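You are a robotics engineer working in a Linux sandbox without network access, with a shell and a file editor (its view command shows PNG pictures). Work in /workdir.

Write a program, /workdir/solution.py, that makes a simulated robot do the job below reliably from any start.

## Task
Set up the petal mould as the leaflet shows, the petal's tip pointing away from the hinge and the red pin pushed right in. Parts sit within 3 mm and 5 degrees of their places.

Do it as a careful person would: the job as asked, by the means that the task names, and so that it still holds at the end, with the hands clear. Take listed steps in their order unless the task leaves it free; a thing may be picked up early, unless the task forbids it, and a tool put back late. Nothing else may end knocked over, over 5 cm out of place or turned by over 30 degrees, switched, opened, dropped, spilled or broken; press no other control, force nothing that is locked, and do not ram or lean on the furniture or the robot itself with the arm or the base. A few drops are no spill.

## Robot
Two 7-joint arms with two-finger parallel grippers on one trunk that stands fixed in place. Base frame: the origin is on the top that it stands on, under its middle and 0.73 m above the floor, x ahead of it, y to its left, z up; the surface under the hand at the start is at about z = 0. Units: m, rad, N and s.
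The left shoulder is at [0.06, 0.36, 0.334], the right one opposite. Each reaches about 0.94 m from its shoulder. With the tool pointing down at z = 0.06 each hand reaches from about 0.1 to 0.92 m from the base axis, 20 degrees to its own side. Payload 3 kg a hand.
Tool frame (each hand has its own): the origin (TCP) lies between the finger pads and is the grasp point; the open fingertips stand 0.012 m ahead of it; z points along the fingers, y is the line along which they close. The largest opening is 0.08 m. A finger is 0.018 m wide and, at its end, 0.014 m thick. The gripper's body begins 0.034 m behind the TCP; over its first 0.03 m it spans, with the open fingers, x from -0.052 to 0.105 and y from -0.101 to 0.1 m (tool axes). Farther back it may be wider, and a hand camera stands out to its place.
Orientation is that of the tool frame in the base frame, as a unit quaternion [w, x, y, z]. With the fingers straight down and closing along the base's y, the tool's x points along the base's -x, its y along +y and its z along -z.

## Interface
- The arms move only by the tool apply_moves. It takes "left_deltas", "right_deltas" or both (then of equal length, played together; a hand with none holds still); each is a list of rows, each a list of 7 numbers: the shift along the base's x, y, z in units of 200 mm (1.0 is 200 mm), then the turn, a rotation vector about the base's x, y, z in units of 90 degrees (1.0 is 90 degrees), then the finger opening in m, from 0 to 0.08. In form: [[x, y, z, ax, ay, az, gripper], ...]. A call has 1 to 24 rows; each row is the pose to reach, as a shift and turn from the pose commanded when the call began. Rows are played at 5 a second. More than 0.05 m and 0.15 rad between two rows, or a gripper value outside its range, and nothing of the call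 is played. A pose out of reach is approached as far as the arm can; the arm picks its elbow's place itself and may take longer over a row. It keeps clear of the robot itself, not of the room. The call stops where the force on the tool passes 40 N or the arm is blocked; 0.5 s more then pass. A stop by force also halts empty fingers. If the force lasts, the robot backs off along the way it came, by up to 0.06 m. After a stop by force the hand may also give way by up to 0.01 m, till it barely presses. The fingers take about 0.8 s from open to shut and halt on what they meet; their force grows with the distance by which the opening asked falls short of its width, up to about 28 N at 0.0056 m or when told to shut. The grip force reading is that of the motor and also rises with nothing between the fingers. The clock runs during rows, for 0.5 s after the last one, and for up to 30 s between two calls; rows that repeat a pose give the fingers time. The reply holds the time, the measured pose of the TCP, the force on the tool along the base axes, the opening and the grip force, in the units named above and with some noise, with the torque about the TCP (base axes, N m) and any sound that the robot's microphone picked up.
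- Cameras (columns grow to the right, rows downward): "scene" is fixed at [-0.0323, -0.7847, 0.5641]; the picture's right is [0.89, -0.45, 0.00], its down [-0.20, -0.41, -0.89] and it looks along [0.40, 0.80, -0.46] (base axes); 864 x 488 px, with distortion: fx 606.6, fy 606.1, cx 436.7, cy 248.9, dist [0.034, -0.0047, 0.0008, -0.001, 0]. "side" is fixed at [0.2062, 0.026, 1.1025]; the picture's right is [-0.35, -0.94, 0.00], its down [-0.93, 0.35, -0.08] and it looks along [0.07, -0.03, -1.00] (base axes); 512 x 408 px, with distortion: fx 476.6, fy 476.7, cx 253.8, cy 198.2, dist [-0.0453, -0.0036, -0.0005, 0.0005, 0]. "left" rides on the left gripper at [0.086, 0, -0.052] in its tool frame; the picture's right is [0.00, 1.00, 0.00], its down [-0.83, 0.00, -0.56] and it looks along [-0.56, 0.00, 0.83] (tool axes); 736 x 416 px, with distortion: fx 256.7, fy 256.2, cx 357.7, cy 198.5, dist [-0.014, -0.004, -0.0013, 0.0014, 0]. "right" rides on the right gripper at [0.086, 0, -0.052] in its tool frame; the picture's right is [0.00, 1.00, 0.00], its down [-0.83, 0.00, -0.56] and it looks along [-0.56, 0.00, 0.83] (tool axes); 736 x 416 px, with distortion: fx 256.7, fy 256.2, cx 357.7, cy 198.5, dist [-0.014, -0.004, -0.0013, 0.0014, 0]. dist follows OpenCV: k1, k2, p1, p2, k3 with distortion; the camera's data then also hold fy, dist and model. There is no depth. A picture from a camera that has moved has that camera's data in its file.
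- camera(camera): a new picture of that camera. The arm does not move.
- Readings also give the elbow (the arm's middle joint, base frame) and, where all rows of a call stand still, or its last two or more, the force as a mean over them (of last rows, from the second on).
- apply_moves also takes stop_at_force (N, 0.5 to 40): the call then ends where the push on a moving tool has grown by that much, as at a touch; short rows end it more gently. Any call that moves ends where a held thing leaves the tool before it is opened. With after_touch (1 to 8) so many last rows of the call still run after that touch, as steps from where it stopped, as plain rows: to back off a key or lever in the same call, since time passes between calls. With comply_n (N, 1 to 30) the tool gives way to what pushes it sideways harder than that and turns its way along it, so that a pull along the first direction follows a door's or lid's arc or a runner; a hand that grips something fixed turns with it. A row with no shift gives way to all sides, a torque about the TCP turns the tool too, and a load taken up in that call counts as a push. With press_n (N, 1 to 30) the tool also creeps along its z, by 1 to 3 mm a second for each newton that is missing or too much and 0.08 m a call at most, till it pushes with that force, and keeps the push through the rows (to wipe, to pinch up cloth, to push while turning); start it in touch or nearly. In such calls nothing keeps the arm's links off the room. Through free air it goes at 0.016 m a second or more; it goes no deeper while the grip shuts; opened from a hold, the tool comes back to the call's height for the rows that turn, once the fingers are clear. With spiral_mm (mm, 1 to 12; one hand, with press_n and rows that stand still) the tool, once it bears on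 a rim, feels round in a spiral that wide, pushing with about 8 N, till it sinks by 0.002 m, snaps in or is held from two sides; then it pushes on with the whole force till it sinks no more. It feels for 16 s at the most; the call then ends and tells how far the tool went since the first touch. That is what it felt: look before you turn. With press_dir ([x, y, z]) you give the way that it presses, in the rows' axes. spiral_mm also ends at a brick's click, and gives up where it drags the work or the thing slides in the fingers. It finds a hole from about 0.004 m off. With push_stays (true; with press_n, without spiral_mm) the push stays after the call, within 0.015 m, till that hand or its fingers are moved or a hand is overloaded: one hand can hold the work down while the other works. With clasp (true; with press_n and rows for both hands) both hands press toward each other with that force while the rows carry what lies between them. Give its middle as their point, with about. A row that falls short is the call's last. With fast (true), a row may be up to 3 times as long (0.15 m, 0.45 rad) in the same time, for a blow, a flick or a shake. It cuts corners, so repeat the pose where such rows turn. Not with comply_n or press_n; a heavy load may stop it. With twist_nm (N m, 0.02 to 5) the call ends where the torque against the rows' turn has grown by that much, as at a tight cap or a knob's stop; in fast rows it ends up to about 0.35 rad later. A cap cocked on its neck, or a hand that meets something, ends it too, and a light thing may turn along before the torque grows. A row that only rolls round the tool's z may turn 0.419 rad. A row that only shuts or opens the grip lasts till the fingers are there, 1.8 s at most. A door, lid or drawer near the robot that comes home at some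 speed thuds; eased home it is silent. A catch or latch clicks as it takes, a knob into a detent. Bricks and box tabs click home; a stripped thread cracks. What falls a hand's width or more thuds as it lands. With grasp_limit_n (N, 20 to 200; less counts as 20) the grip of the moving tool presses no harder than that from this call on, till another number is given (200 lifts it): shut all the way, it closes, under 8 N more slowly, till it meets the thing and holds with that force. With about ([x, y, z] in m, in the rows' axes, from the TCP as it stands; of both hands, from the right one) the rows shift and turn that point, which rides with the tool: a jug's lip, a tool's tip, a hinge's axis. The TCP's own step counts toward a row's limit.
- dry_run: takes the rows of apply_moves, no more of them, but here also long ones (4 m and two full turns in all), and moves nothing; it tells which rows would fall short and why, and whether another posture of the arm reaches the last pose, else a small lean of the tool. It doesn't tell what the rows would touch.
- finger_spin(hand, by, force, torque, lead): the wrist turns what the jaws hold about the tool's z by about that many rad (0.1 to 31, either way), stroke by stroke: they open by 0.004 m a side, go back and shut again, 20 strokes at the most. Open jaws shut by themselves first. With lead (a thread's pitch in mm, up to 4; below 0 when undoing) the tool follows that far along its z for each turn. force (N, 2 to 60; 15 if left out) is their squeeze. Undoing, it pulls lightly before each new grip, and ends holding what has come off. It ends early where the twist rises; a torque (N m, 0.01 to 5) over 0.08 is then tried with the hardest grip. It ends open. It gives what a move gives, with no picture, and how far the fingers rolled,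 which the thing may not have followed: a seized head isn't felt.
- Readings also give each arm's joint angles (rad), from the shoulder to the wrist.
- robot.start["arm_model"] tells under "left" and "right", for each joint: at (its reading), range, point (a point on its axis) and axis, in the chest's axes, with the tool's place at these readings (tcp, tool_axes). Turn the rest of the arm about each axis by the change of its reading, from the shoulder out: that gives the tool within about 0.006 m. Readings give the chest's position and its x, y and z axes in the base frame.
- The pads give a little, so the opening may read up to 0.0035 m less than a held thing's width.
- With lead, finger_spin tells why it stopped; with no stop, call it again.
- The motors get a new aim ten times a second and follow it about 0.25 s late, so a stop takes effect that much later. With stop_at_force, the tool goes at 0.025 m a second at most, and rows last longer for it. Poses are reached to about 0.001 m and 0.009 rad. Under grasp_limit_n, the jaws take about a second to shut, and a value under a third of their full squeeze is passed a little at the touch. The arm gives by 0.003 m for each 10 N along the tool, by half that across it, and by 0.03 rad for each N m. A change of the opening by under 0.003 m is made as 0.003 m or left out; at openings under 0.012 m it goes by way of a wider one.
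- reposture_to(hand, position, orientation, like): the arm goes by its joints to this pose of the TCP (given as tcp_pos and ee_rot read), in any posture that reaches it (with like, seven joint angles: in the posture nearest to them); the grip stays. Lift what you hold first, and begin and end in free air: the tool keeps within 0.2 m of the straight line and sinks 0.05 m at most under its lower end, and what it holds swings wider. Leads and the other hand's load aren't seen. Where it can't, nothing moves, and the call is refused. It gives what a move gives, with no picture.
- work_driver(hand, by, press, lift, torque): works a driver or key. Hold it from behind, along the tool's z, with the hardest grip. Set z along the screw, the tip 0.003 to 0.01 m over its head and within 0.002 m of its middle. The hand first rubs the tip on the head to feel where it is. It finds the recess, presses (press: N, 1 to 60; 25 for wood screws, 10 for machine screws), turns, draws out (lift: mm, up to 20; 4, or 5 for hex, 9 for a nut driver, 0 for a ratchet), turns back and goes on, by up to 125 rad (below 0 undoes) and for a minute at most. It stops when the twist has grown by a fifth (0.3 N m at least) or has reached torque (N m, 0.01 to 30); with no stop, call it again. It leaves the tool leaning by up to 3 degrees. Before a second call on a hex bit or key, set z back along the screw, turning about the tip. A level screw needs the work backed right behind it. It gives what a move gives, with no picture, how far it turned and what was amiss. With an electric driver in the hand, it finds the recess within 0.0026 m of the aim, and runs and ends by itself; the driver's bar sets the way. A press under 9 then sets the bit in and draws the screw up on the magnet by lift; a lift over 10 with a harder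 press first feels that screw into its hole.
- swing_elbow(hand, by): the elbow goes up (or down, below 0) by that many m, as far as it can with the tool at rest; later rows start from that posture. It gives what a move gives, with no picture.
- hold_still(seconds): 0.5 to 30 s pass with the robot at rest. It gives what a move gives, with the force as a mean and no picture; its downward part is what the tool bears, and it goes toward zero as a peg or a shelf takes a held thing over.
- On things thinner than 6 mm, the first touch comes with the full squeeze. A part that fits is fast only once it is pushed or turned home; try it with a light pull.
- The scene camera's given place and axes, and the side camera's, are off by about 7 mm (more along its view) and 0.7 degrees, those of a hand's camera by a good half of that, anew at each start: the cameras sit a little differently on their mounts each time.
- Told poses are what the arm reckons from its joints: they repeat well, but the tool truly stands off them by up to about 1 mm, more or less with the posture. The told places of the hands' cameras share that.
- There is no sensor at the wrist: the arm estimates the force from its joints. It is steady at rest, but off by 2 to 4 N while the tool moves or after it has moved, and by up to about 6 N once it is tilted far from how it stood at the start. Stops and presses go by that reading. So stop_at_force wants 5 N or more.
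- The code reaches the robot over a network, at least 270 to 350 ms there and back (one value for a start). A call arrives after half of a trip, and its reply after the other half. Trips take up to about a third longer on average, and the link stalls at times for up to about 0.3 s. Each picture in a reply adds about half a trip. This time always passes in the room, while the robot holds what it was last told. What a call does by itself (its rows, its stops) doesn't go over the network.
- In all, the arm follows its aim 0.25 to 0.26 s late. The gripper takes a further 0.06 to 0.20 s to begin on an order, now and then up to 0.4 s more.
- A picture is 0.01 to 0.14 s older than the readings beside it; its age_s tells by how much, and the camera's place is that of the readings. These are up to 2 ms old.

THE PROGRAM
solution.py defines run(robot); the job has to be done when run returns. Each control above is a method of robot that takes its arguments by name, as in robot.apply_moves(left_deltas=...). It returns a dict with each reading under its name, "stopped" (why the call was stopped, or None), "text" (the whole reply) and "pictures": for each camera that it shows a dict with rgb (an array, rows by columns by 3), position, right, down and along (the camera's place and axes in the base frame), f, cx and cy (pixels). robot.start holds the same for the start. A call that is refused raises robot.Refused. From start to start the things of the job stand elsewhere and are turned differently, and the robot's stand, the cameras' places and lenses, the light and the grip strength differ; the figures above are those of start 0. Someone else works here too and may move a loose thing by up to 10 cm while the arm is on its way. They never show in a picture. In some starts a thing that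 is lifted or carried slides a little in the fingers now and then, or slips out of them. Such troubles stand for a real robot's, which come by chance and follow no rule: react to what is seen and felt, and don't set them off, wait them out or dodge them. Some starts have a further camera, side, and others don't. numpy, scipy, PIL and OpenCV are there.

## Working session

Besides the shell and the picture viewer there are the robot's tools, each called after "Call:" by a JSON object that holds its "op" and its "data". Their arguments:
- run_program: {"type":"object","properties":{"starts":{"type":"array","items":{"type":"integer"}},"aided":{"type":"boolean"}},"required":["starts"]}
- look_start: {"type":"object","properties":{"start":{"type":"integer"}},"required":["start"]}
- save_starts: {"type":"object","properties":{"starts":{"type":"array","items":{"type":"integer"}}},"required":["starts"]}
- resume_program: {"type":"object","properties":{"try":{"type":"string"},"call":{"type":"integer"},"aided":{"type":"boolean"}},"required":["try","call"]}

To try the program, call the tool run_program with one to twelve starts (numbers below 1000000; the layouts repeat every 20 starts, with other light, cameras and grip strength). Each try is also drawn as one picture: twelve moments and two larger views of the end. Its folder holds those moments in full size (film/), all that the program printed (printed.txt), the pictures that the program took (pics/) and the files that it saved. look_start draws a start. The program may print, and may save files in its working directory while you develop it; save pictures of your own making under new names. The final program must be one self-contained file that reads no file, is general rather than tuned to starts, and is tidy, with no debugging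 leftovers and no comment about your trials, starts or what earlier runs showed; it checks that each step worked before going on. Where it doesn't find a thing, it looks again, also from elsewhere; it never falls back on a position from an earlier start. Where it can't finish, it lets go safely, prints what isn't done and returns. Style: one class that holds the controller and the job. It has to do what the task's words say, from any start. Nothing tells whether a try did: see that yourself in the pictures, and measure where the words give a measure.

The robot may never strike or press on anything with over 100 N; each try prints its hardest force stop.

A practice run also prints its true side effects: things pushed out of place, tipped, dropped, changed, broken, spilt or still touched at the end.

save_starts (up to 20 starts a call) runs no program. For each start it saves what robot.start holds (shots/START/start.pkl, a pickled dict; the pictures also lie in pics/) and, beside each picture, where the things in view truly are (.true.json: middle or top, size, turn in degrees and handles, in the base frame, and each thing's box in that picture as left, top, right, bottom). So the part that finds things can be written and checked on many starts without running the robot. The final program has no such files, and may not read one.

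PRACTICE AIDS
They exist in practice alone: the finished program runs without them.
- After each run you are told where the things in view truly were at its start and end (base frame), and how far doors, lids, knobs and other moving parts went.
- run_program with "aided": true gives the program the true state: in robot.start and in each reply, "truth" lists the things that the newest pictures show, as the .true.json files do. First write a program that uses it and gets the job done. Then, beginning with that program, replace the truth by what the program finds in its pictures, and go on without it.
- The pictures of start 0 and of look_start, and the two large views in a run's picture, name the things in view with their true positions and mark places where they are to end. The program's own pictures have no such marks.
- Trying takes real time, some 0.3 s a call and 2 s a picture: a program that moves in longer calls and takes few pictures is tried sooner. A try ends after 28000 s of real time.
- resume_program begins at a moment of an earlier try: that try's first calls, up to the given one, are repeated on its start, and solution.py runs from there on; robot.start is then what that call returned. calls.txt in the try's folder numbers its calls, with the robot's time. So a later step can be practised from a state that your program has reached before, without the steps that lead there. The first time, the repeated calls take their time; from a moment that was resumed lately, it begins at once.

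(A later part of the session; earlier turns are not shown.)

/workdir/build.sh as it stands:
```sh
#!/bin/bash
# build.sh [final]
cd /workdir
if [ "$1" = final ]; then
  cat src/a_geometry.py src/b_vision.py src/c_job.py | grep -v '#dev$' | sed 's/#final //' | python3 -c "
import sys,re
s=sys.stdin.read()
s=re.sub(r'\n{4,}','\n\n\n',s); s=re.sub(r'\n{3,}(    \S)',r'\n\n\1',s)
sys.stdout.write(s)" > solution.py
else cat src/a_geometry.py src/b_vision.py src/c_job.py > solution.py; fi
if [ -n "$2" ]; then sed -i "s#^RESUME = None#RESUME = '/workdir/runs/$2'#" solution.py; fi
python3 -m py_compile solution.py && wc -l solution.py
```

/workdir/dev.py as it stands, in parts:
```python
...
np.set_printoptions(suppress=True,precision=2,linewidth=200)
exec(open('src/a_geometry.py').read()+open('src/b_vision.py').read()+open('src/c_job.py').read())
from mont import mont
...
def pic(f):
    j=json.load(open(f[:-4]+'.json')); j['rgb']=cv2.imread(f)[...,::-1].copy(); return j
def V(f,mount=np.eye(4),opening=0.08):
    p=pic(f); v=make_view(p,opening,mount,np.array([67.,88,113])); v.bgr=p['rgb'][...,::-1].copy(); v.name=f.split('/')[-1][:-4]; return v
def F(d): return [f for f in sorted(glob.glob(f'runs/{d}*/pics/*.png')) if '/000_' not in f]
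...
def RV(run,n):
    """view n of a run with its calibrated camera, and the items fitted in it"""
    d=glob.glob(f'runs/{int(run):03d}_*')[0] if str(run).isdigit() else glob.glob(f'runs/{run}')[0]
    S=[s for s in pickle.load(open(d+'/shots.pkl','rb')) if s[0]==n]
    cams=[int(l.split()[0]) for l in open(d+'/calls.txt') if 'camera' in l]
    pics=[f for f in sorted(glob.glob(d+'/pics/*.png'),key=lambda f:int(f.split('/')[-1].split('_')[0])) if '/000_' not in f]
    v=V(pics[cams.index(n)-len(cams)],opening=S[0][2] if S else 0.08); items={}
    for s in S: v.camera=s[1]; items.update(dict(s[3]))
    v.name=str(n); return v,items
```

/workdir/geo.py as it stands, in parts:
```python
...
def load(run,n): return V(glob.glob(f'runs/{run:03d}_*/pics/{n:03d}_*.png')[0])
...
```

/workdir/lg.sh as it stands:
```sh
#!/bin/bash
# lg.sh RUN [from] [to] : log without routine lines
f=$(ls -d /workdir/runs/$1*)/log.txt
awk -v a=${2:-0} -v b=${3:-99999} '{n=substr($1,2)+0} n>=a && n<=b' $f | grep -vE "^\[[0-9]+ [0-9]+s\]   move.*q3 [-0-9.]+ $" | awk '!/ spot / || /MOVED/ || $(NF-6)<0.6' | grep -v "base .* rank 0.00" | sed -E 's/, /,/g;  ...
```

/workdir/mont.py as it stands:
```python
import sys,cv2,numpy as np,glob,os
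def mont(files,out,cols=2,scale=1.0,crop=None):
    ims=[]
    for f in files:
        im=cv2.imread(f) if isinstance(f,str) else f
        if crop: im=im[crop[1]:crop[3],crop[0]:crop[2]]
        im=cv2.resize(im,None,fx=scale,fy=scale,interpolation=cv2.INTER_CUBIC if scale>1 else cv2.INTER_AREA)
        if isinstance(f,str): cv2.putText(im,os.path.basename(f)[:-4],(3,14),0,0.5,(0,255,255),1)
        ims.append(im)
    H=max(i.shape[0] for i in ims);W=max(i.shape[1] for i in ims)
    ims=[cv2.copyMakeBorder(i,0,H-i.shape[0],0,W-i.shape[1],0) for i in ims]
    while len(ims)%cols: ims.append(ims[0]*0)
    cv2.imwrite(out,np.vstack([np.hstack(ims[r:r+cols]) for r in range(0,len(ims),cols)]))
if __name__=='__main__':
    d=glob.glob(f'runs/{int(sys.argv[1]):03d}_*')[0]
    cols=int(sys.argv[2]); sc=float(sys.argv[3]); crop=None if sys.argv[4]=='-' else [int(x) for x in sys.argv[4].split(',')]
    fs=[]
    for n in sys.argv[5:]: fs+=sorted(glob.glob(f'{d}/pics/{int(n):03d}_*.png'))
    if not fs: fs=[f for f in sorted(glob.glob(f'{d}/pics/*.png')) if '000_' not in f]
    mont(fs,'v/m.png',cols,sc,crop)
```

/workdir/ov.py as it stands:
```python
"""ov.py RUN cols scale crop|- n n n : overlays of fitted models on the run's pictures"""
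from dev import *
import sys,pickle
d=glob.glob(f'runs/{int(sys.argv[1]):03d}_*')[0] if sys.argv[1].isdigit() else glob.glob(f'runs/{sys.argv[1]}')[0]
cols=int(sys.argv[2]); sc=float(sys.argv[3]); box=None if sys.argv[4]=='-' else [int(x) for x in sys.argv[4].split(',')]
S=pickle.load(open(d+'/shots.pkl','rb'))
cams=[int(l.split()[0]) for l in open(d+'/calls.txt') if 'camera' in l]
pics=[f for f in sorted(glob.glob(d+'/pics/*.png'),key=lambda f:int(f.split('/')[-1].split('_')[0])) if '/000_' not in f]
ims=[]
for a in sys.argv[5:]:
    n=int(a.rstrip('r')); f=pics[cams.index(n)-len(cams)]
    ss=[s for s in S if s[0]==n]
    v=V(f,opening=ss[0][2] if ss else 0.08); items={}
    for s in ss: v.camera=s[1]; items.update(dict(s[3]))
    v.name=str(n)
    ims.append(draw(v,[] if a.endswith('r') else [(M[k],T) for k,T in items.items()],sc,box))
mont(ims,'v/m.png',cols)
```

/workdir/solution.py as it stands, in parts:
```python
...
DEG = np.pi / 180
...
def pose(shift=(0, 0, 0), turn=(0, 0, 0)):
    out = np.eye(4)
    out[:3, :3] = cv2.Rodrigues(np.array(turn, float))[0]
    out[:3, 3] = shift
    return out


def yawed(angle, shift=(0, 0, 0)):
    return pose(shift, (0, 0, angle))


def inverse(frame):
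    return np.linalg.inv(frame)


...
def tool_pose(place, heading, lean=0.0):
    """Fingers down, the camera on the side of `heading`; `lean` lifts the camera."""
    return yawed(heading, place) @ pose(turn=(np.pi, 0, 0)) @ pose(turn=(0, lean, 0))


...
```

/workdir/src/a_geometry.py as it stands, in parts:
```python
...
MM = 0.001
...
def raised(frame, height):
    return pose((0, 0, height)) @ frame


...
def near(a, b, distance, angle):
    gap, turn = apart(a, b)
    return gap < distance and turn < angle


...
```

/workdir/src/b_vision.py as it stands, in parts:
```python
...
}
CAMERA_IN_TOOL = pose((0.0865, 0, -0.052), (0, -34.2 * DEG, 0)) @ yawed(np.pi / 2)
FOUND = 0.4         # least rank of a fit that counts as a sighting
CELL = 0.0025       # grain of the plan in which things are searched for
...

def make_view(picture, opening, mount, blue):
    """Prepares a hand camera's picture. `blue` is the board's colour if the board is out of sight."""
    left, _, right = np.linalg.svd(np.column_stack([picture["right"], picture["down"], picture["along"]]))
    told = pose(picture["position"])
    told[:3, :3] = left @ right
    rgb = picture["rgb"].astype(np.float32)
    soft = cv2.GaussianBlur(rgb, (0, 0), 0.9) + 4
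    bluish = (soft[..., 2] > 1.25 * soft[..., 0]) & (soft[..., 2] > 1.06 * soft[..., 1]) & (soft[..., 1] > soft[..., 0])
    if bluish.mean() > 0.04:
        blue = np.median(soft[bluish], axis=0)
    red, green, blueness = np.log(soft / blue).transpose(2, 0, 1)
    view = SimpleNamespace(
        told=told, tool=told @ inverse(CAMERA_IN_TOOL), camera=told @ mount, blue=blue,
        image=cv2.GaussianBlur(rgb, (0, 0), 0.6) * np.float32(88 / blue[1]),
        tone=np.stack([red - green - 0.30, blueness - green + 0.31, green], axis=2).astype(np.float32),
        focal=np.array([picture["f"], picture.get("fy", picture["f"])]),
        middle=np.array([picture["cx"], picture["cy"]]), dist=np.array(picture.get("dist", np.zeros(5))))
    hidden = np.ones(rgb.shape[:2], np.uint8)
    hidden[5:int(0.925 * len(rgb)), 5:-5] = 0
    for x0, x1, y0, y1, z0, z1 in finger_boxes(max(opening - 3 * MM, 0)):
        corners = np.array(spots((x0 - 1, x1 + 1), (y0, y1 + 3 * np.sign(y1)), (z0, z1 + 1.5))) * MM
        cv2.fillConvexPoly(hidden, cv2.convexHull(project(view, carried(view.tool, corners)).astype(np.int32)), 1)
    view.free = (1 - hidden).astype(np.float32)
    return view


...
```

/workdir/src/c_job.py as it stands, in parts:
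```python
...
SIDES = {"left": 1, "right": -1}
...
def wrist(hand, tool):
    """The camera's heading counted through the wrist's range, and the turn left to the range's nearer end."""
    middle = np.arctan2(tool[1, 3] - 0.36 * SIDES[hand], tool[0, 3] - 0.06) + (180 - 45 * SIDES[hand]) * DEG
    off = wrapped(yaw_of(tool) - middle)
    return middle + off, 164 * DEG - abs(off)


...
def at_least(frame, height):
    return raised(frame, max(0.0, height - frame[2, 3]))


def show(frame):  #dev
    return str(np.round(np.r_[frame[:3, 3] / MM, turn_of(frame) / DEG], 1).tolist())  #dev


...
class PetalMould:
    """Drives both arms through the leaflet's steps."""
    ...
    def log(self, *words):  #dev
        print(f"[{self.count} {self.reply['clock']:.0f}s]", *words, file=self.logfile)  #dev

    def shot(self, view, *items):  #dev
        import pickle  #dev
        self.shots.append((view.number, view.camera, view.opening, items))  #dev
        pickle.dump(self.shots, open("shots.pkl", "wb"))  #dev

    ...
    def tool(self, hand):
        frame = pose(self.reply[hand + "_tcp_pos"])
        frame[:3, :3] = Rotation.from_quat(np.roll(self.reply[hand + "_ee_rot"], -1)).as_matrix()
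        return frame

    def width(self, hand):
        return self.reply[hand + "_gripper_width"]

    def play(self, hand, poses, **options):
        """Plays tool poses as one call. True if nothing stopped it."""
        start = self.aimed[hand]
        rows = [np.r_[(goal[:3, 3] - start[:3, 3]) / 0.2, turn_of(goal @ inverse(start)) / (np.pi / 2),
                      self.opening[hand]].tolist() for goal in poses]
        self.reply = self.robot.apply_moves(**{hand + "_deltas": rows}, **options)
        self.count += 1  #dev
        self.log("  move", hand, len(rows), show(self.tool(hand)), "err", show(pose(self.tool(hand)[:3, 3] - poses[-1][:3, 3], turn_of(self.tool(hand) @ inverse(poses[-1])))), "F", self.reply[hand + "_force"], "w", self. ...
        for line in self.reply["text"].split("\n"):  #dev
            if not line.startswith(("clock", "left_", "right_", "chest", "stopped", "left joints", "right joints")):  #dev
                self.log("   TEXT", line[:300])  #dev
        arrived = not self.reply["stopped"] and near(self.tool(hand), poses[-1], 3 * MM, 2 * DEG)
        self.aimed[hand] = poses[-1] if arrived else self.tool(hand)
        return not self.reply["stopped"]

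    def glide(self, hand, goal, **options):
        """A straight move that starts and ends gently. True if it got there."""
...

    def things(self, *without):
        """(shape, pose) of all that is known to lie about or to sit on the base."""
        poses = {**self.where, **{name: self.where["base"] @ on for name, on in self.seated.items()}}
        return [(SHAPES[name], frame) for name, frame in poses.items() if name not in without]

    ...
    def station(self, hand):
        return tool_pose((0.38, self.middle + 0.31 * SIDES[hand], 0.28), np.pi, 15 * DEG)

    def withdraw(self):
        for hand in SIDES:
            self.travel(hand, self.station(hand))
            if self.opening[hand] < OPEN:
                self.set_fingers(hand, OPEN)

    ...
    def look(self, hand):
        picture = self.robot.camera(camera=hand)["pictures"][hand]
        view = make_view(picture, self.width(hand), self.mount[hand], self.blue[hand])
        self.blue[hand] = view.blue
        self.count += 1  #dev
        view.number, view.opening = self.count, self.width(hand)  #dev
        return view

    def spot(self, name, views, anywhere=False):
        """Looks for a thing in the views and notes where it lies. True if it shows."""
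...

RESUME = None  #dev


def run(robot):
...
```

```bash
cd /workdir && sed -i 's/"left joints", "right joints"))/"left joints", "right joints", "hardest press", "stops so far"))/' src/c_job.py && sed -i 's/| grep -v "base .\* rank 0.00"/| grep -vE "base .* rank 0.00|hardest press|stops so far"/' lg.sh; grep -E "move left" runs/009_start11/log.txt | awk '{n=substr($1,2)+0} n>=364 && n<=412' | sed -E 's/err \[[^]]*\]//; s/F \[[^]]*\]//; s/, /,/g' | cut -c1-110; ls runs/009_start11/film | head -20;  ls runs/009_start11/pics | awk -F_ '$1>=470 && $1<=500' | grep png | tr '\n' ' '
```

```text
[364 850s]   move left 5 [417.2,-2.9,89.8,-24.8,-178.2,0.4]   w 0.0336 q7 0.852 q3 0.606 
[365 853s]   move left 5 [417.6,-2.4,49.3,-24.8,-178.2,0.4]   w 0.0336 q7 0.922 q3 0.504 
[367 855s]   move left 1 [417.6,-2.4,49.3,24.8,178.0,0.2]   w 0.0172 q7 0.932 q3 0.497 
[368 857s]   move left 4 [417.8,-2.4,69.3,24.8,178.0,0.0]   w 0.0172 q7 0.892 q3 0.543 
[369 862s]   move left 21 [351.1,31.2,140.6,166.3,68.5,1.3]   w 0.0172 q7 -1.089 q3 1.375 
[371 866s]   move left 6 [275.6,31.9,116.8,166.6,67.8,1.3]   w 0.0172 q7 -0.956 q3 1.454 
[373 869s]   move left 4 [275.5,31.6,109.9,-166.5,-67.5,-1.3]   w 0.0172 q7 -0.941 q3 1.346 
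[374 871s]   move left 4 [274.9,30.6,83.4,166.8,67.7,0.9]   w 0.0172 q7 -0.817 q3 1.047 
[376 874s]   move left 1 [274.9,30.6,83.3,-166.7,-67.6,-0.7]   w 0.0284 q7 -0.817 q3 1.047 
[377 876s]   move left 5 [276.0,31.5,122.2,-166.4,-67.5,-1.6]   w 0.0284 q7 -0.986 q3 1.534 
[378 878s]   move left 1 [276.0,31.5,122.2,-166.4,-67.5,-1.6]   w 0.0796 q7 -0.986 q3 1.532 
[379 880s]   move left 10 [275.7,31.0,134.7,-122.4,-121.7,-11.1]   w 0.0796 q7 -0.389 q3 1.644 
[381 886s]   move left 17 [342.7,232.7,228.2,-46.1,-160.8,-5.2]   w 0.0796 q7 0.354 q3 2.22 stopped in row 12 
[384 900s]   move left 16 [275.5,41.7,166.2,-150.6,-88.1,-13.0]   w 0.0796 q7 -0.583 q3 1.97 
[386 902s]   move left 1 [275.6,41.8,166.2,-150.6,-88.1,-13.0]   w 0.0336 q7 -0.581 q3 1.97 
[387 904s]   move left 6 [277.0,34.4,128.3,-165.8,-67.5,-1.3]   w 0.0336 q7 -0.977 q3 1.616 
[388 907s]   move left 5 [276.7,34.2,88.5,-165.8,-67.5,-1.3]   w 0.0336 q7 -0.864 q3 1.093 
[390 909s]   move left 4 [278.8,34.5,88.3,-166.2,-66.4,-0.7]   w 0.0336 q7 -0.888 q3 1.094 
[391 911s]   move left 1 [278.8,34.4,88.4,-166.2,-66.4,-0.7]   w 0.0172 q7 -0.888 q3 1.094 
[392 912s]   move left 4 [278.7,34.6,107.8,-166.2,-66.4,-0.7]   w 0.0172 q7 -1.009 q3 1.309 
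[393 914s]   move left 4 [278.6,33.9,123.5,-166.2,-66.4,-0.7]   w 0.0172 q7 -1.049 q3 1.553 
[394 916s]   move left 6 [351.6,31.3,140.2,165.9,68.6,0.2]   w 0.0172 q7 -1.145 q3 1.358 
[396 920s]   move left 6 [277.8,34.8,120.3,-166.5,-67.4,-2.9]   w 0.0172 q7 -1.042 q3 1.536 
[398 923s]   move left 4 [278.9,34.5,122.2,-166.4,-67.3,-1.6]   w 0.0172 q7 -1.049 q3 1.559 
[400 926s]   move left 4 [279.5,35.0,114.3,-166.4,-66.5,-2.0]   w 0.0172 q7 -1.049 q3 1.403 
[401 928s]   move left 4 [279.3,34.4,88.4,-166.4,-66.5,-1.8]   w 0.0172 q7 -0.895 q3 1.049 stopped in row 4 (l
[403 931s]   move left 1 [279.2,34.4,88.4,-166.4,-66.5,-2.0]   w 0.0284 q7 -0.895 q3 1.049 
[404 933s]   move left 5 [279.0,34.6,128.3,-166.4,-66.5,-2.0]   w 0.0284 q7 -1.082 q3 1.677 
[405 934s]   move left 1 [278.9,34.4,128.3,-166.4,-66.5,-2.0]   w 0.0796 q7 -1.082 q3 1.676 
[406 938s]   move left 10 [275.9,30.4,135.0,-122.0,-122.0,-10.7]   w 0.0796 q7 -0.414 q3 1.775 
[408 942s]   move left 17 [344.8,237.9,231.2,-44.1,-161.2,-5.2]   w 0.0796 q7 0.356 q3 2.238 stopped in row 12
00_198s.png
01_242s.png
02_305s.png
03_359s.png
04_422s.png
05_521s.png
06_623s.png
07_782s.png
08_917s.png
09_1074s.png
10_1331s.png
11_1515s.png
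471_right.png 473_right.png 476_right.png 483_right.png 487_left.png 488_right.png 491_left.png 495_left.png 
```

```bash
cd /workdir && cat > t.py <<'E'
import pickle,numpy as np
np.set_printoptions(suppress=True,precision=3,linewidth=200)
s=pickle.load(open('shots/11/start.pkl','rb'))
m=s['arm_model']['left']
print(m.keys() if isinstance(m,dict) else type(m))
for j in m['joints'] if 'joints' in m else m: print(j)
print({k:v for k,v in m.items() if k!='joints'})
E
python3 t.py; python3 -c "
import cv2
a=cv2.imread('/workdir/runs/009_start11/film/08_917s.png'); b=cv2.imread('/workdir/runs/009_start11/film/09_1074s.png'); c=cv2.imread('/workdir/runs/009_start11/film/10_1331s.png'); print(a.shape)
import numpy as np
cv2.imwrite('/workdir/v/m.png',cv2.resize(np.hstack([a,b,c]),None,fx=0.75,fy=0.75))"
```

```text
dict_keys(['at', 'range', 'point', 'axis', 'slides', 'tcp', 'tool_axes'])
at
range
point
axis
slides
tcp
tool_axes
{'at': [0.14504, -0.44733, 0.10001, 2.49408, 0.04817, 1.09327, 0.21153], 'range': [[-2.86234, 2.86234], [-1.72788, 1.72788], [-2.86234, 2.86234], [0.10472, 3.03687], [-2.86234, 2.86234], [-0.57596, 3.12414], [-3.64774, 2.07694]], 'point': [[0.06, 0.36, 0.0], [0.06, 0.36, 0.0], [-0.0753, 0.3798, 0.2849], [-0.0032, 0.3609, 0.3204], [0.3663, 0.277, 0.2172], [0.3663, 0.277, 0.2172], [0.4523, 0.2584, 0.1102]], 'axis': [[0.0, 0.0, -1.0], [0.1445, 0.9895, 0.0], [0.4281, -0.0625, -0.9016], [0.2327, 0.9716, 0.0432], [-0.8682, 0.1876, 0.4595], [0.2114, 0.9774, 0.0004], [-0.0002, -0.0003, 1.0]], 'slides': [False, False, False, False, False, False, False], 'tcp': [0.4524, 0.2584, 0.0102], 'tool_axes': [[-1.0, 0.0014, -0.0002], [0.0014, 1.0, 0.0003], [0.0002, 0.0003, -1.0]]}
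(400, 640, 3)
```

View /workdir/v/m.png

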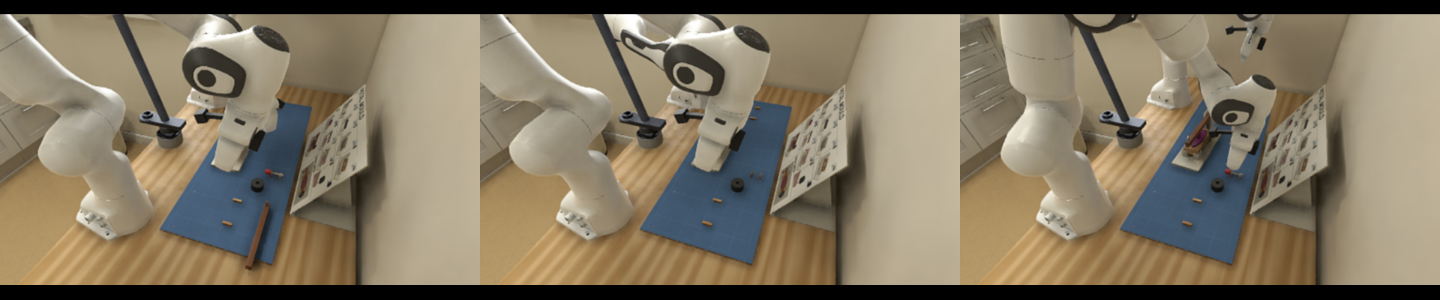

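```bash
cd /workdir && python3 - <<'E'
s=open('src/b_vision.py').read()
s=s.replace('''CAMERA_IN_TOOL = pose((0.0865, 0, -0.052), (0, -34.2 * DEG, 0)) @ yawed(np.pi / 2)\n''','')
s=s.replace('def make_view(picture, opening, mount, blue):','def make_view(picture, tool, opening, mount, blue):')
s=s.replace('tool=told @ inverse(CAMERA_IN_TOOL)','tool=tool')
open('src/b_vision.py','w').write(s)
s=open('src/c_job.py').read()
s=s.replace('''        picture = self.robot.camera(camera=hand)["pictures"][hand]
        view = make_view(picture, self.width(hand),''','''        self.reply = self.robot.camera(camera=hand)
        view = make_view(self.reply["pictures"][hand], self.tool(hand), self.width(hand),''')
s=s.replace('''"q7", self.reply[hand + "_joint angles"][6], "q3", self.reply[hand + "_joint angles"][2],''','''"q", np.round(self.reply[hand + "_joint angles"], 2).tolist(), "elbow", np.round(np.array(self.reply[hand + "_elbow"]) * 1000).astype(int).tolist(), ";",''')
s=s.replace("self.shots.append((view.number, view.camera, view.opening, items))","self.shots.append((view.number, view.camera, view.opening, items, view.tool))")
open('src/c_job.py','w').write(s)
s=open('dev.py').read()
s=s.replace("p=pic(f); v=make_view(p,opening,mount,np.array([67.,88,113]));","p=pic(f); told=pose(p['position']); told[:3,:3]=np.column_stack([p['right'],p['down'],p['along']]); v=make_view(p,told@inverse(pose((0.0865, 0, -0.052), (0, -34.2 * DEG, 0)) @ yawed(np.pi / 2)),opening,mount,np.array([67.,88,113]));")
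s=s.replace("    for s in S: v.camera=s[1]; items.update(dict(s[3]))","    for s in S:\n        v.camera=s[1]; items.update(dict(s[3]))\n        if len(s)>4: v.tool=s[4]")
open('dev.py','w').write(s)
E
sed -i 's/move.\*q3 \[-0-9.\]+ \$"/move.*(q3 [-0-9.]+|;) $"/; s/s\/ q7.\*stopped in\/ STOP\//s\/ q7? .*stopped in\/ STOP\//' lg.sh; cat lg.sh | tail -1 | cut -c1-420
./build.sh dev && cat >> solution.py <<'E'

def run(robot):
    j=PetalMould(robot)
    for hand in SIDES:
        j.glide(hand, at_least(pose((0.38 - j.aimed[hand][0, 3], 0, 0)) @ j.aimed[hand], 0.28))
    j.withdraw()
    r=robot.camera(camera="left"); print([k for k in r if k!='pictures'])
    for hand in SIDES:
        s=SIDES[hand]
        for heading in (180,90*s,135*s,-90*s,0,45*s):
            j.log("HEADING",hand,heading)
            h=heading*DEG
            if wrist(hand,tool_pose((0.275,0.035,0.2),h))[1]<0: continue
            for p in ((0.42,0.035,0.2),(0.35,0.035,0.16),(0.275,0.035,0.16),(0.275,0.035,0.2)):
                j.glide(hand,tool_pose(p,h))
            r=robot.swing_elbow(hand=hand,by=0.3); j.reply=r
            j.log("SWING",r[hand+"_joint angles"],r[hand+"_elbow"],show(j.tool(hand)),r["stopped"],r["text"].split("\n")[0][:200],r["text"].split("\n")[-1][:200])
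            j.glide(hand,j.station(hand))
E
```

```text
awk -v a=${2:-0} -v b=${3:-99999} '{n=substr($1,2)+0} n>=a && n<=b' $f | grep -vE "^\[[0-9]+ [0-9]+s\]   move.*(q3 [-0-9.]+|;) $" | awk '!/ spot / || /MOVED/ || $(NF-6)<0.6' | grep -vE "base .* rank 0.00|hardest press|stops so far" | sed -E 's/, /,/g; s/rank/r/; s/ q7? .*stopped in/ STOP/; s/\((left|right) hand\): the//; s/np.float64//g; s/^\[([0-9]+) [0-9]+s\] +/\1 /; s/-0\.0([],])/0\1/g; s/\.0([],])/\1/g; s/^([0-9]
1209 solution.py
```

Call:
{"op": "run_program", "data": {"starts": [11]}}

```text
start 11: the program ran to its end; ended at 218 s after 77 calls; force stops 0; side effects: none; picture: runs/010_start11/film.png
truly, at the start (base frame, m): drain grid middle [0.365, 0.32, 0.023], turned -90.0 degrees; wire sieve plate middle [0.365, -0.26, 0.022], turned -90.0 degrees; petal deckle middle [0.49, 0.38, 0.019], turned 39.0 degrees; petal plunger middle [0.45, 0.052, 0.033], turned 33.0 degrees; press lever middle [0.463, -0.307, 0.03], turned 91.0 degrees; hinge pin middle [0.452, -0.07, 0.027], turned -90.0 degrees; iron weight middle [0.41, -0.137, 0.022], turned 121.0 degrees; petal mould leaflet middle [0.63, 0.005, 0.133], turned -90.0 degrees; mould base middle [0.275, 0.035, 0.063], turned -90.0 degrees; blue craft board middle [0.35, 0.03, 0.014], turned -90.0 degrees
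truly, at the end (base frame, m): drain grid middle [0.365, 0.32, 0.023], turned -90.0 degrees; wire sieve plate middle [0.365, -0.26, 0.022], turned -90.0 degrees; petal deckle middle [0.49, 0.38, 0.019], turned 39.0 degrees; petal plunger middle [0.45, 0.052, 0.033], turned 33.0 degrees; press lever middle [0.463, -0.307, 0.03], turned 91.0 degrees; hinge pin middle [0.452, -0.07, 0.027], turned -90.0 degrees; iron weight middle [0.41, -0.137, 0.022], turned 121.0 degrees; mould base middle [0.275, 0.035, 0.063], turned -90.0 degrees; blue craft board middle [0.35, 0.03, 0.014], turned -90.0 degrees; petal mould leaflet middle [0.63, 0.005, 0.133], turned -90.0 degrees
['stopped', 'text', 'taken']
```

```bash
cd /workdir && python3 - <<'E'
s=open('src/c_job.py').read()
s=s.replace('''        self.reply = self.robot.camera(camera=hand)
        view = make_view(self.reply["pictures"][hand], self.tool(hand), self.width(hand),''','''        picture = self.robot.camera(camera=hand)["pictures"][hand]
        view = make_view(picture, self.tool(hand), self.width(hand),''')
s=s.replace('''        view.number, view.opening = self.count, self.width(hand)  #dev
''','''        view.number, view.opening = self.count, self.width(hand)  #dev
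        rig = inverse(view.tool) @ view.told  #dev
        if not near(RIG.setdefault(hand, rig), rig, 0.35 * MM, 0.15 * DEG): self.log("RIG differs", show(inverse(RIG[hand]) @ rig))  #dev
''')
s=s.replace("RESUME = None  #dev\n","RESUME = None  #dev\nRIG = {}  #dev\n")
open('src/c_job.py','w').write(s)
E
sed -E 's/err \[[^]]*\]//; s/F \[[^]]*\]//; s/, /,/g; s/ w 0.0[0-9]+//; s/^\[([0-9]+) [0-9]+s\] +/\1 /; s/(\[[-0-9.]+,[-0-9.]+,[-0-9.]+),[-0-9.]+,[-0-9.]+,[-0-9.]+\]/\1]/; s/move (left|right) [0-9]+ //' runs/010_start11/log.txt | cut -c1-230 | head -50
```

```text
1 [380.1,258.0,343.9]   q [0.18,-0.69,0.12,2.67,0.08,1.16,0.24] elbow [-78,375,630] ; 
2 [380.2,-138.9,329.3]   q [0.4,-0.49,0.19,2.57,0.1,1.06,0.52] elbow [-18,-377,651] ; 
3 [380.1,340.1,279.7]   q [0.08,-0.48,-0.03,2.66,0.0,1.23,0.06] elbow [-14,369,652] ; 
4 [379.5,-280.2,280.3]   q [0.27,-0.46,-0.05,2.64,0.04,1.22,0.21] elbow [-2,-382,654] ; 
4 HEADING left 180
5 [420.3,34.8,199.7]   q [0.34,0.02,0.4,2.43,-0.01,0.7,0.74] elbow [127,303,649] ; 
6 [349.8,35.0,160.6]   q [0.39,-0.02,0.45,2.61,0.02,0.55,0.83] elbow [108,301,652] ; 
7 [275.0,35.4,160.3]   q [0.49,-0.16,0.52,2.75,0.15,0.53,0.87] elbow [59,314,657] ; 
8 [274.7,35.5,200.1]   q [0.52,-0.28,0.49,2.73,0.21,0.67,0.83] elbow [25,335,658] ; 
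8 SWING [0.522,-0.281,0.494,2.731,0.213,0.674,0.829] [0.0248,0.335,0.6579] [274.7,35.5,200.1] None clock: 21.6 chest axes: [[1.0,0.0,0.0],[0.0,1.0,0.0],[0.0,0.0,1.0]]
9 [379.7,340.7,279.5]   q [0.16,-0.49,-0.1,2.66,-0.03,1.23,0.09] elbow [-14,380,652] ; 
9 HEADING left 90
10 [419.6,35.1,199.6]   q [0.59,0.02,0.14,2.43,-0.01,0.7,-0.83] elbow [125,302,649] ; 
11 [350.1,34.6,160.3]   q [0.64,-0.02,0.2,2.61,0.0,0.55,-0.73] elbow [110,302,652] ; 
12 [274.8,35.6,160.0]   q [0.72,-0.14,0.28,2.76,0.07,0.52,-0.64] elbow [70,321,658] ; 
13 [275.0,35.2,200.0]   q [0.73,-0.26,0.27,2.73,0.11,0.66,-0.66] elbow [42,346,660] ; 
13 SWING [0.733,-0.258,0.271,2.733,0.105,0.661,-0.661] [0.0421,0.346,0.6599] [274.9,35.2,199.8] None clock: 36.9 chest axes: [[1.0,0.0,0.0],[0.0,1.0,0.0],[0.0,0.0,1.0]]
14 [379.8,340.1,280.0]   q [0.11,-0.48,-0.05,2.66,-0.01,1.23,0.07] elbow [-13,372,652] ; 
14 HEADING left 135
15 [419.8,34.5,200.1]   q [0.45,0.02,0.28,2.43,-0.0,0.7,-0.05] elbow [126,302,649] ; 
16 [349.9,35.5,160.3]   q [0.51,-0.02,0.34,2.61,0.02,0.55,0.04] elbow [109,302,652] ; 
17 [274.8,35.0,159.7]   q [0.6,-0.15,0.41,2.76,0.12,0.52,0.11] elbow [65,317,658] ; 
18 [275.1,35.6,200.1]   q [0.62,-0.27,0.39,2.73,0.17,0.67,0.08] elbow [33,340,659] ; 
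18 SWING [0.616,-0.269,0.393,2.731,0.168,0.667,0.077] [0.033,0.3402,0.659] [275.2,35.5,200.1] None clock: 52.1 chest axes: [[1.0,0.0,0.0],[0.0,1.0,0.0],[0.0,0.0,1.0]]
19 [379.8,340.3,279.7]   q [0.1,-0.49,-0.05,2.66,-0.0,1.23,0.06] elbow [-14,372,652] ; 
19 HEADING left -90
19 HEADING left 0
20 [399.7,188.2,240.2]   q [0.49,-0.34,0.01,2.68,-0.14,0.87,-0.97] elbow [35,372,659] ; 
21 [419.8,35.0,200.1]   q [0.75,0.02,-0.01,2.43,-0.0,0.7,-2.4] elbow [125,301,649] ; 
22 [349.8,35.3,160.4]   q [0.79,-0.02,0.05,2.61,-0.0,0.55,-2.3] elbow [111,303,652] ; 
23 [275.0,35.4,159.6]   q [0.86,-0.14,0.13,2.76,0.03,0.53,-2.18] elbow [76,325,658] ; 
24 [274.8,35.2,200.1]   q [0.92,-0.25,0.07,2.73,0.02,0.66,-2.17] elbow [56,356,661] ; 
24 SWING [0.92,-0.251,0.072,2.733,0.024,0.661,-2.171] [0.0561,0.3551,0.6611] [274.8,35.2,200.0] None clock: 71.7 chest axes: [[1.0,0.0,0.0],[0.0,1.0,0.0],[0.0,0.0,1.0]]
25 [327.5,187.9,240.3]   q [0.45,-0.56,0.18,2.85,-0.02,0.92,-0.96] elbow [-36,391,645] ; 
26 [379.6,340.2,279.9]   q [-0.05,-0.48,0.1,2.66,0.06,1.24,0.0] elbow [-15,348,652] ; 
26 HEADING left 45
27 [420.0,34.7,200.2]   q [0.48,0.02,0.25,2.43,-0.01,0.7,-1.61] elbow [126,302,649] ; 
28 [349.4,35.3,159.8]   q [0.53,-0.02,0.31,2.61,0.0,0.55,-1.51] elbow [109,302,652] ; 
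29 [275.3,35.7,160.0]   q [0.62,-0.15,0.39,2.76,0.1,0.52,-1.44] elbow [65,318,658] ; 
30 [275.0,35.3,199.7]   q [0.64,-0.27,0.37,2.73,0.15,0.66,-1.47] elbow [35,342,659] ; 
30 SWING [0.642,-0.267,0.367,2.733,0.148,0.661,-1.471] [0.0351,0.3422,0.6591] [275.0,35.3,199.6] None clock: 93.0 chest axes: [[1.0,0.0,0.0],[0.0,1.0,0.0],[0.0,0.0,1.0]]
31 [379.3,340.1,279.5]   q [-0.2,-0.5,0.24,2.66,0.12,1.24,-0.05] elbow [-16,325,650] ; 
31 HEADING right 180
32 [419.6,35.2,200.3]   q [0.52,0.15,0.31,2.26,-0.07,0.74,0.89] elbow [155,-276,635] ; 
33 [350.1,35.3,160.1]   q [0.58,0.12,0.35,2.43,-0.08,0.6,1.0] elbow [141,-273,638] ; 
34 [275.0,35.2,159.8]   q [0.65,0.02,0.43,2.57,-0.02,0.56,1.09] elbow [104,-284,649] ; 
35 [274.6,34.9,199.9]   q [0.65,-0.09,0.43,2.55,0.06,0.67,1.04] elbow [77,-304,655] ; 
35 SWING [0.651,-0.086,0.426,2.548,0.054,0.672,1.037] [0.0771,-0.3039,0.6551] [274.7,34.9,199.8] None clock: 109.6 chest axes: [[1.0,0.0,0.0],[0.0,1.0,0.0],[0.0,0.0,1.0]]
36 [379.3,-280.1,280.6]   q [0.36,-0.47,-0.14,2.64,0.0,1.22,0.24] elbow [-1,-395,653] ; 
36 HEADING right -90
```

```bash
cd /workdir && python3 - <<'E'
s=open('src/c_job.py').read()
s=s.replace('''    def things(self, *without):''','''    def square_elbow(self, hand, swing=0.0):
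        """Undoes the drift of the elbow, which would in time swing the forearm sideways."""
        q, tool = self.reply[hand + "_joint angles"], self.aimed[hand]
        self.reply = self.robot.reposture_to(
            hand=hand, position=tool[:3, 3].tolist(),
            orientation=np.roll(Rotation.from_matrix(tool[:3, :3]).as_quat(), 1).tolist(),
            like=[q[0] + q[2] - swing, q[1] * np.cos(q[2]), swing, q[3], 0.0, q[5], q[6]])
        self.count += 1  #dev
        self.log("  squared", hand, show(inverse(tool) @ self.tool(hand)), "q", np.round(self.reply[hand + "_joint angles"], 2).tolist(), self.reply["stopped"] or "")  #dev

    def things(self, *without):''')
open('src/c_job.py','w').write(s)
E
./build.sh dev && cat >> solution.py <<'E'

def run(robot):
    j=PetalMould(robot)
    for hand in SIDES:
        j.glide(hand, at_least(pose((0.38 - j.aimed[hand][0, 3], 0, 0)) @ j.aimed[hand], 0.28))
    j.withdraw()
    hand='left'
    for swing in (0.0,-0.3,0.4):
        j.square_elbow(hand,swing); print(j.reply["text"][-300:])
        for p,h in (((0.42,0.0,0.14),196),((0.42,0.0,0.09),196),((0.35,0.035,0.14),135),((0.275,0.035,0.12),135),((0.275,0.035,0.085),135),((0.275,0.035,0.135),90),((0.275,0.035,0.2),90)):
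            j.glide(hand,tool_pose(p,h*DEG))
        if swing>0.2: j.square_elbow(hand)
        j.glide(hand,j.station(hand))
E
```

```text
1222 solution.py
```

Call:
{"op": "run_program", "data": {"starts": [11]}}

```text
start 11: the program ran to its end; ended at 87 s after 32 calls; force stops 0; side effects: none; picture: runs/011_start11/film.png
truly, at the start (base frame, m): drain grid middle [0.365, 0.32, 0.023], turned -90.0 degrees; wire sieve plate middle [0.365, -0.26, 0.022], turned -90.0 degrees; petal deckle middle [0.49, 0.38, 0.019], turned 39.0 degrees; petal plunger middle [0.45, 0.052, 0.033], turned 33.0 degrees; press lever middle [0.463, -0.307, 0.03], turned 91.0 degrees; hinge pin middle [0.452, -0.07, 0.027], turned -90.0 degrees; iron weight middle [0.41, -0.137, 0.022], turned 121.0 degrees; petal mould leaflet middle [0.63, 0.005, 0.133], turned -90.0 degrees; mould base middle [0.275, 0.035, 0.063], turned -90.0 degrees; blue craft board middle [0.35, 0.03, 0.014], turned -90.0 degrees
truly, at the end (base frame, m): drain grid middle [0.365, 0.32, 0.023], turned -90.0 degrees; wire sieve plate middle [0.365, -0.26, 0.022], turned -90.0 degrees; petal deckle middle [0.49, 0.38, 0.019], turned 39.0 degrees; petal plunger middle [0.45, 0.052, 0.033], turned 33.0 degrees; press lever middle [0.463, -0.307, 0.03], turned 91.0 degrees; hinge pin middle [0.452, -0.07, 0.027], turned -90.0 degrees; iron weight middle [0.41, -0.137, 0.022], turned 121.0 degrees; mould base middle [0.275, 0.035, 0.063], turned -90.0 degrees; blue craft board middle [0.35, 0.03, 0.014], turned -90.0 degrees; petal mould leaflet middle [0.63, 0.005, 0.133], turned -90.0 degrees
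_ft_torque: [0.04, -0.04, 0.14]
right_gripper_width: 0.08
right_grip_force: 0.0
right_joint angles: [0.271, -0.461, -0.052, 2.637, 0.037, 1.216, 0.211]
right_elbow: [-0.003, -0.3819, 0.6539]
chest position: [-0.0, 0.0001, 0.3339]
chest axes: [[1.0, 0.0, 0.0], [0.0, 1.0, -0.0001], [0.0, 0.0001, 1.0]]
]
right_ft_torque: [0.07, -0.04, 0.13]
right_gripper_width: 0.08
right_grip_force: 0.1
right_joint angles: [0.271, -0.461, -0.052, 2.637, 0.038, 1.216, 0.211]
right_elbow: [-0.003, -0.3819, 0.6539]
chest position: [-0.0, 0.0001, 0.3339]
chest axes: [[1.0, 0.0, 0.0], [0.0, 1.0, 0.0], [0.0, 0.0, 1.0]]
]
right_ft_torque: [0.07, -0.05, 0.12]
right_gripper_width: 0.08
right_grip_force: 0.1
right_joint angles: [0.269, -0.461, -0.052, 2.637, 0.038, 1.216, 0.211]
right_elbow: [-0.003, -0.3819, 0.6539]
chest position: [-0.0, 0.0001, 0.3339]
chest axes: [[1.0, 0.0, 0.0], [0.0, 1.0, 0.0], [0.0, 0.0, 1.0]]
```

```bash
cd /workdir && sed -E 's/err \[[^]]*\]//; s/F \[[^]]*\]//; s/, /,/g; s/ w 0.0[0-9]+//; s/^\[([0-9]+) ([0-9]+)s\] +/\1 \2 /; s/(\[[-0-9.]+,[-0-9.]+,[-0-9.]+),[-0-9.]+,[-0-9.]+,[-0-9.]+\]/\1]/; s/move (left|right) [0-9]+ //' runs/011_start11/log.txt | cut -c1-230 | tail -n +5
```

```text
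5 11 squared left [-0.1,0.0,0.2] q [0.08,-0.49,-0.02,2.66,0.0,1.23,0.06] 
6 15 [419.5,0.1,139.5]   q [0.38,0.22,0.39,2.37,-0.16,0.58,1.18] elbow [182,277,625] ; 
7 17 [419.9,0.0,89.9]   q [0.42,0.35,0.33,2.36,-0.26,0.47,1.25] elbow [214,261,604] ; 
8 20 [349.8,34.7,140.2]   q [0.22,0.04,0.61,2.61,-0.06,0.49,0.1] elbow [129,296,647] ; 
9 23 [275.2,35.2,120.0]   q [0.3,-0.01,0.69,2.76,0.01,0.39,0.19] elbow [101,292,651] ; 
10 24 [274.3,34.8,84.6]   q [0.33,0.14,0.6,2.74,-0.29,0.3,0.41] elbow [151,280,637] ; 
11 27 [274.8,35.1,135.3]   q [0.27,-0.08,0.74,2.76,0.12,0.44,-0.67] elbow [79,297,654] ; 
12 30 [274.7,35.1,200.2]   q [0.32,-0.32,0.71,2.73,0.32,0.69,-0.82] elbow [5,322,654] ; 
13 34 [379.9,339.7,280.4]   q [-0.34,-0.52,0.38,2.66,0.19,1.25,-0.12] elbow [-16,301,646] ; 
14 36 squared left [-0.2,0.0,0.5] q [0.18,-0.49,-0.12,2.66,-0.04,1.23,0.1] 
15 40 [419.9,-0.0,139.8]   q [0.49,0.22,0.28,2.37,-0.1,0.57,1.13] elbow [177,271,626] ; 
16 42 [419.8,-0.1,90.1]   q [0.53,0.34,0.24,2.36,-0.18,0.46,1.2] elbow [206,253,606] ; 
17 45 [350.2,35.3,139.8]   q [0.35,0.04,0.48,2.62,-0.04,0.49,0.09] elbow [127,294,647] ; 
18 47 [275.0,35.2,120.3]   q [0.43,-0.01,0.56,2.76,0.01,0.39,0.19] elbow [101,293,651] ; 
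19 49 [274.7,34.9,85.2]   q [0.44,0.13,0.49,2.75,-0.23,0.28,0.37] elbow [145,276,638] ; 
20 52 [275.3,34.9,134.9]   q [0.4,-0.07,0.61,2.76,0.09,0.44,-0.65] elbow [84,299,654] ; 
21 54 [274.4,35.1,199.9]   q [0.47,-0.29,0.56,2.73,0.24,0.68,-0.76] elbow [20,331,657] ; 
22 58 [380.4,340.0,280.0]   q [-0.18,-0.49,0.23,2.65,0.12,1.24,-0.05] elbow [-14,327,650] ; 
23 60 squared left [-0.3,-0.1,-0.1] q [-0.18,-0.49,0.23,2.65,0.12,1.24,-0.05] 
24 63 [419.4,0.4,139.8]   q [0.1,0.26,0.67,2.36,-0.29,0.59,1.27] elbow [199,295,622] ; 
25 65 [419.9,-0.1,89.8]   q [0.18,0.39,0.56,2.35,-0.44,0.5,1.38] elbow [235,283,599] ; 
26 68 [350.2,35.0,139.9]   q [-0.17,0.07,1.0,2.62,-0.12,0.49,0.14] elbow [137,303,646] ; 
27 71 [274.7,34.7,119.6]   q [-0.09,-0.02,1.08,2.76,0.04,0.39,0.17] elbow [99,290,651] ; 
28 72 [275.0,34.9,84.9]   q [-0.03,0.21,0.9,2.73,-0.52,0.32,0.58] elbow [177,299,633] ; 
29 75 [275.0,34.7,134.7]   q [-0.87,0.22,1.77,2.74,-0.48,0.48,-0.24] elbow [156,349,646] ; 
30 77 [275.1,35.5,200.2]   q [-1.14,0.48,2.06,2.7,-0.63,0.78,-0.13] elbow [173,432,632] ; 
31 83 squared left [0.0,-0.4,0.1] q [1.23,-0.26,-0.26,2.74,-0.11,0.65,-0.5] 
32 87 [380.4,340.4,280.1]   q [0.54,-0.54,-0.47,2.65,-0.2,1.25,0.25] elbow [-5,443,643] ; 
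```

```bash
cd /workdir && cat > fk.py <<'E'
from dev import *
S=pickle.load(open('shots/11/start.pkl','rb'))
def FK(q,h='left'):
    m=S['arm_model'][h]; T=np.eye(4)
    for a,p,ax,x in zip(m['at'],m['point'],m['axis'],q):
        T=T@pose(p)@pose(turn=np.array(ax)*(x-a))@pose(-np.array(p))
    E=pose(m['tcp']); E[:3,:3]=np.array(m['tool_axes']).T
    return raised(T@E,0.334)
if __name__=='__main__':
  for a,b in [([-1.14,0.48,2.06,2.7,-0.63,0.78,-0.13],[1.23,-0.26,-0.26,2.74,-0.11,0.65,-0.5]),([-0.34,-0.52,0.38,2.66,0.19,1.25,-0.12],[0.54,-0.54,-0.47,2.65,-0.2,1.25,0.25])]:
    for t in np.linspace(0,1,7): print(show(FK(np.array(a)*(1-t)+t*np.array(b))))
E
python3 fk.py
```

```text
[275.32  34.03 200.56  89.67 179.44]
[244.39  54.88 129.01  87.05 168.81]
[239.51  82.79  90.52  86.34 161.68]
[255.69  97.36  87.45  87.88 159.53]
[275.88  89.61 113.8   90.06 162.34]
[284.25  65.06 156.66  90.89 169.55]
[274.86  35.61 199.2   90.31 179.65]
[377.23 340.23 277.12 179.81 164.55]
[377.6  340.   286.25 179.85 165.59]
[377.98 340.13 292.13 179.89 166.27]
[378.53 340.43 294.55 179.93 166.56]
[379.31 340.69 293.42 179.98 166.47]
[ 380.25  340.66  288.7  -179.97  165.98]
[ 381.2   340.14  280.48 -179.93  165.13]
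```

```bash
cd /workdir && python3 ov.py 9 3 1.6 170,40,570,380 380 407 236 455r 457 509
```

```text
Traceback (most recent call last):
  File "/workdir/ov.py", line 11, in <module>
    n=int(a.rstrip('r')); f=pics[cams.index(n)-len(cams)]
                                 ~~~~~~~~~~^^^
ValueError: 455 is not in list
```

View /workdir/v/m.png

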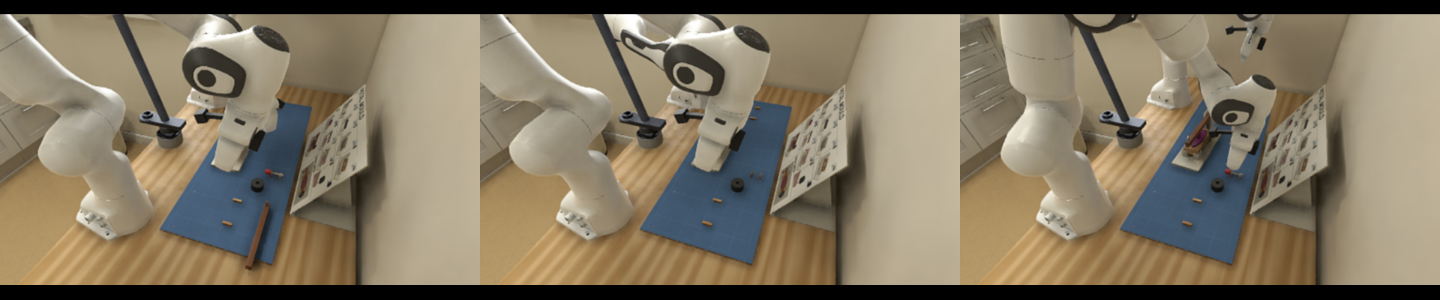

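```bash
cd /workdir && python3 ov.py 9 3 1.4 170,40,570,380 380 407 236 454 457 433
```

```text
(no output)
```

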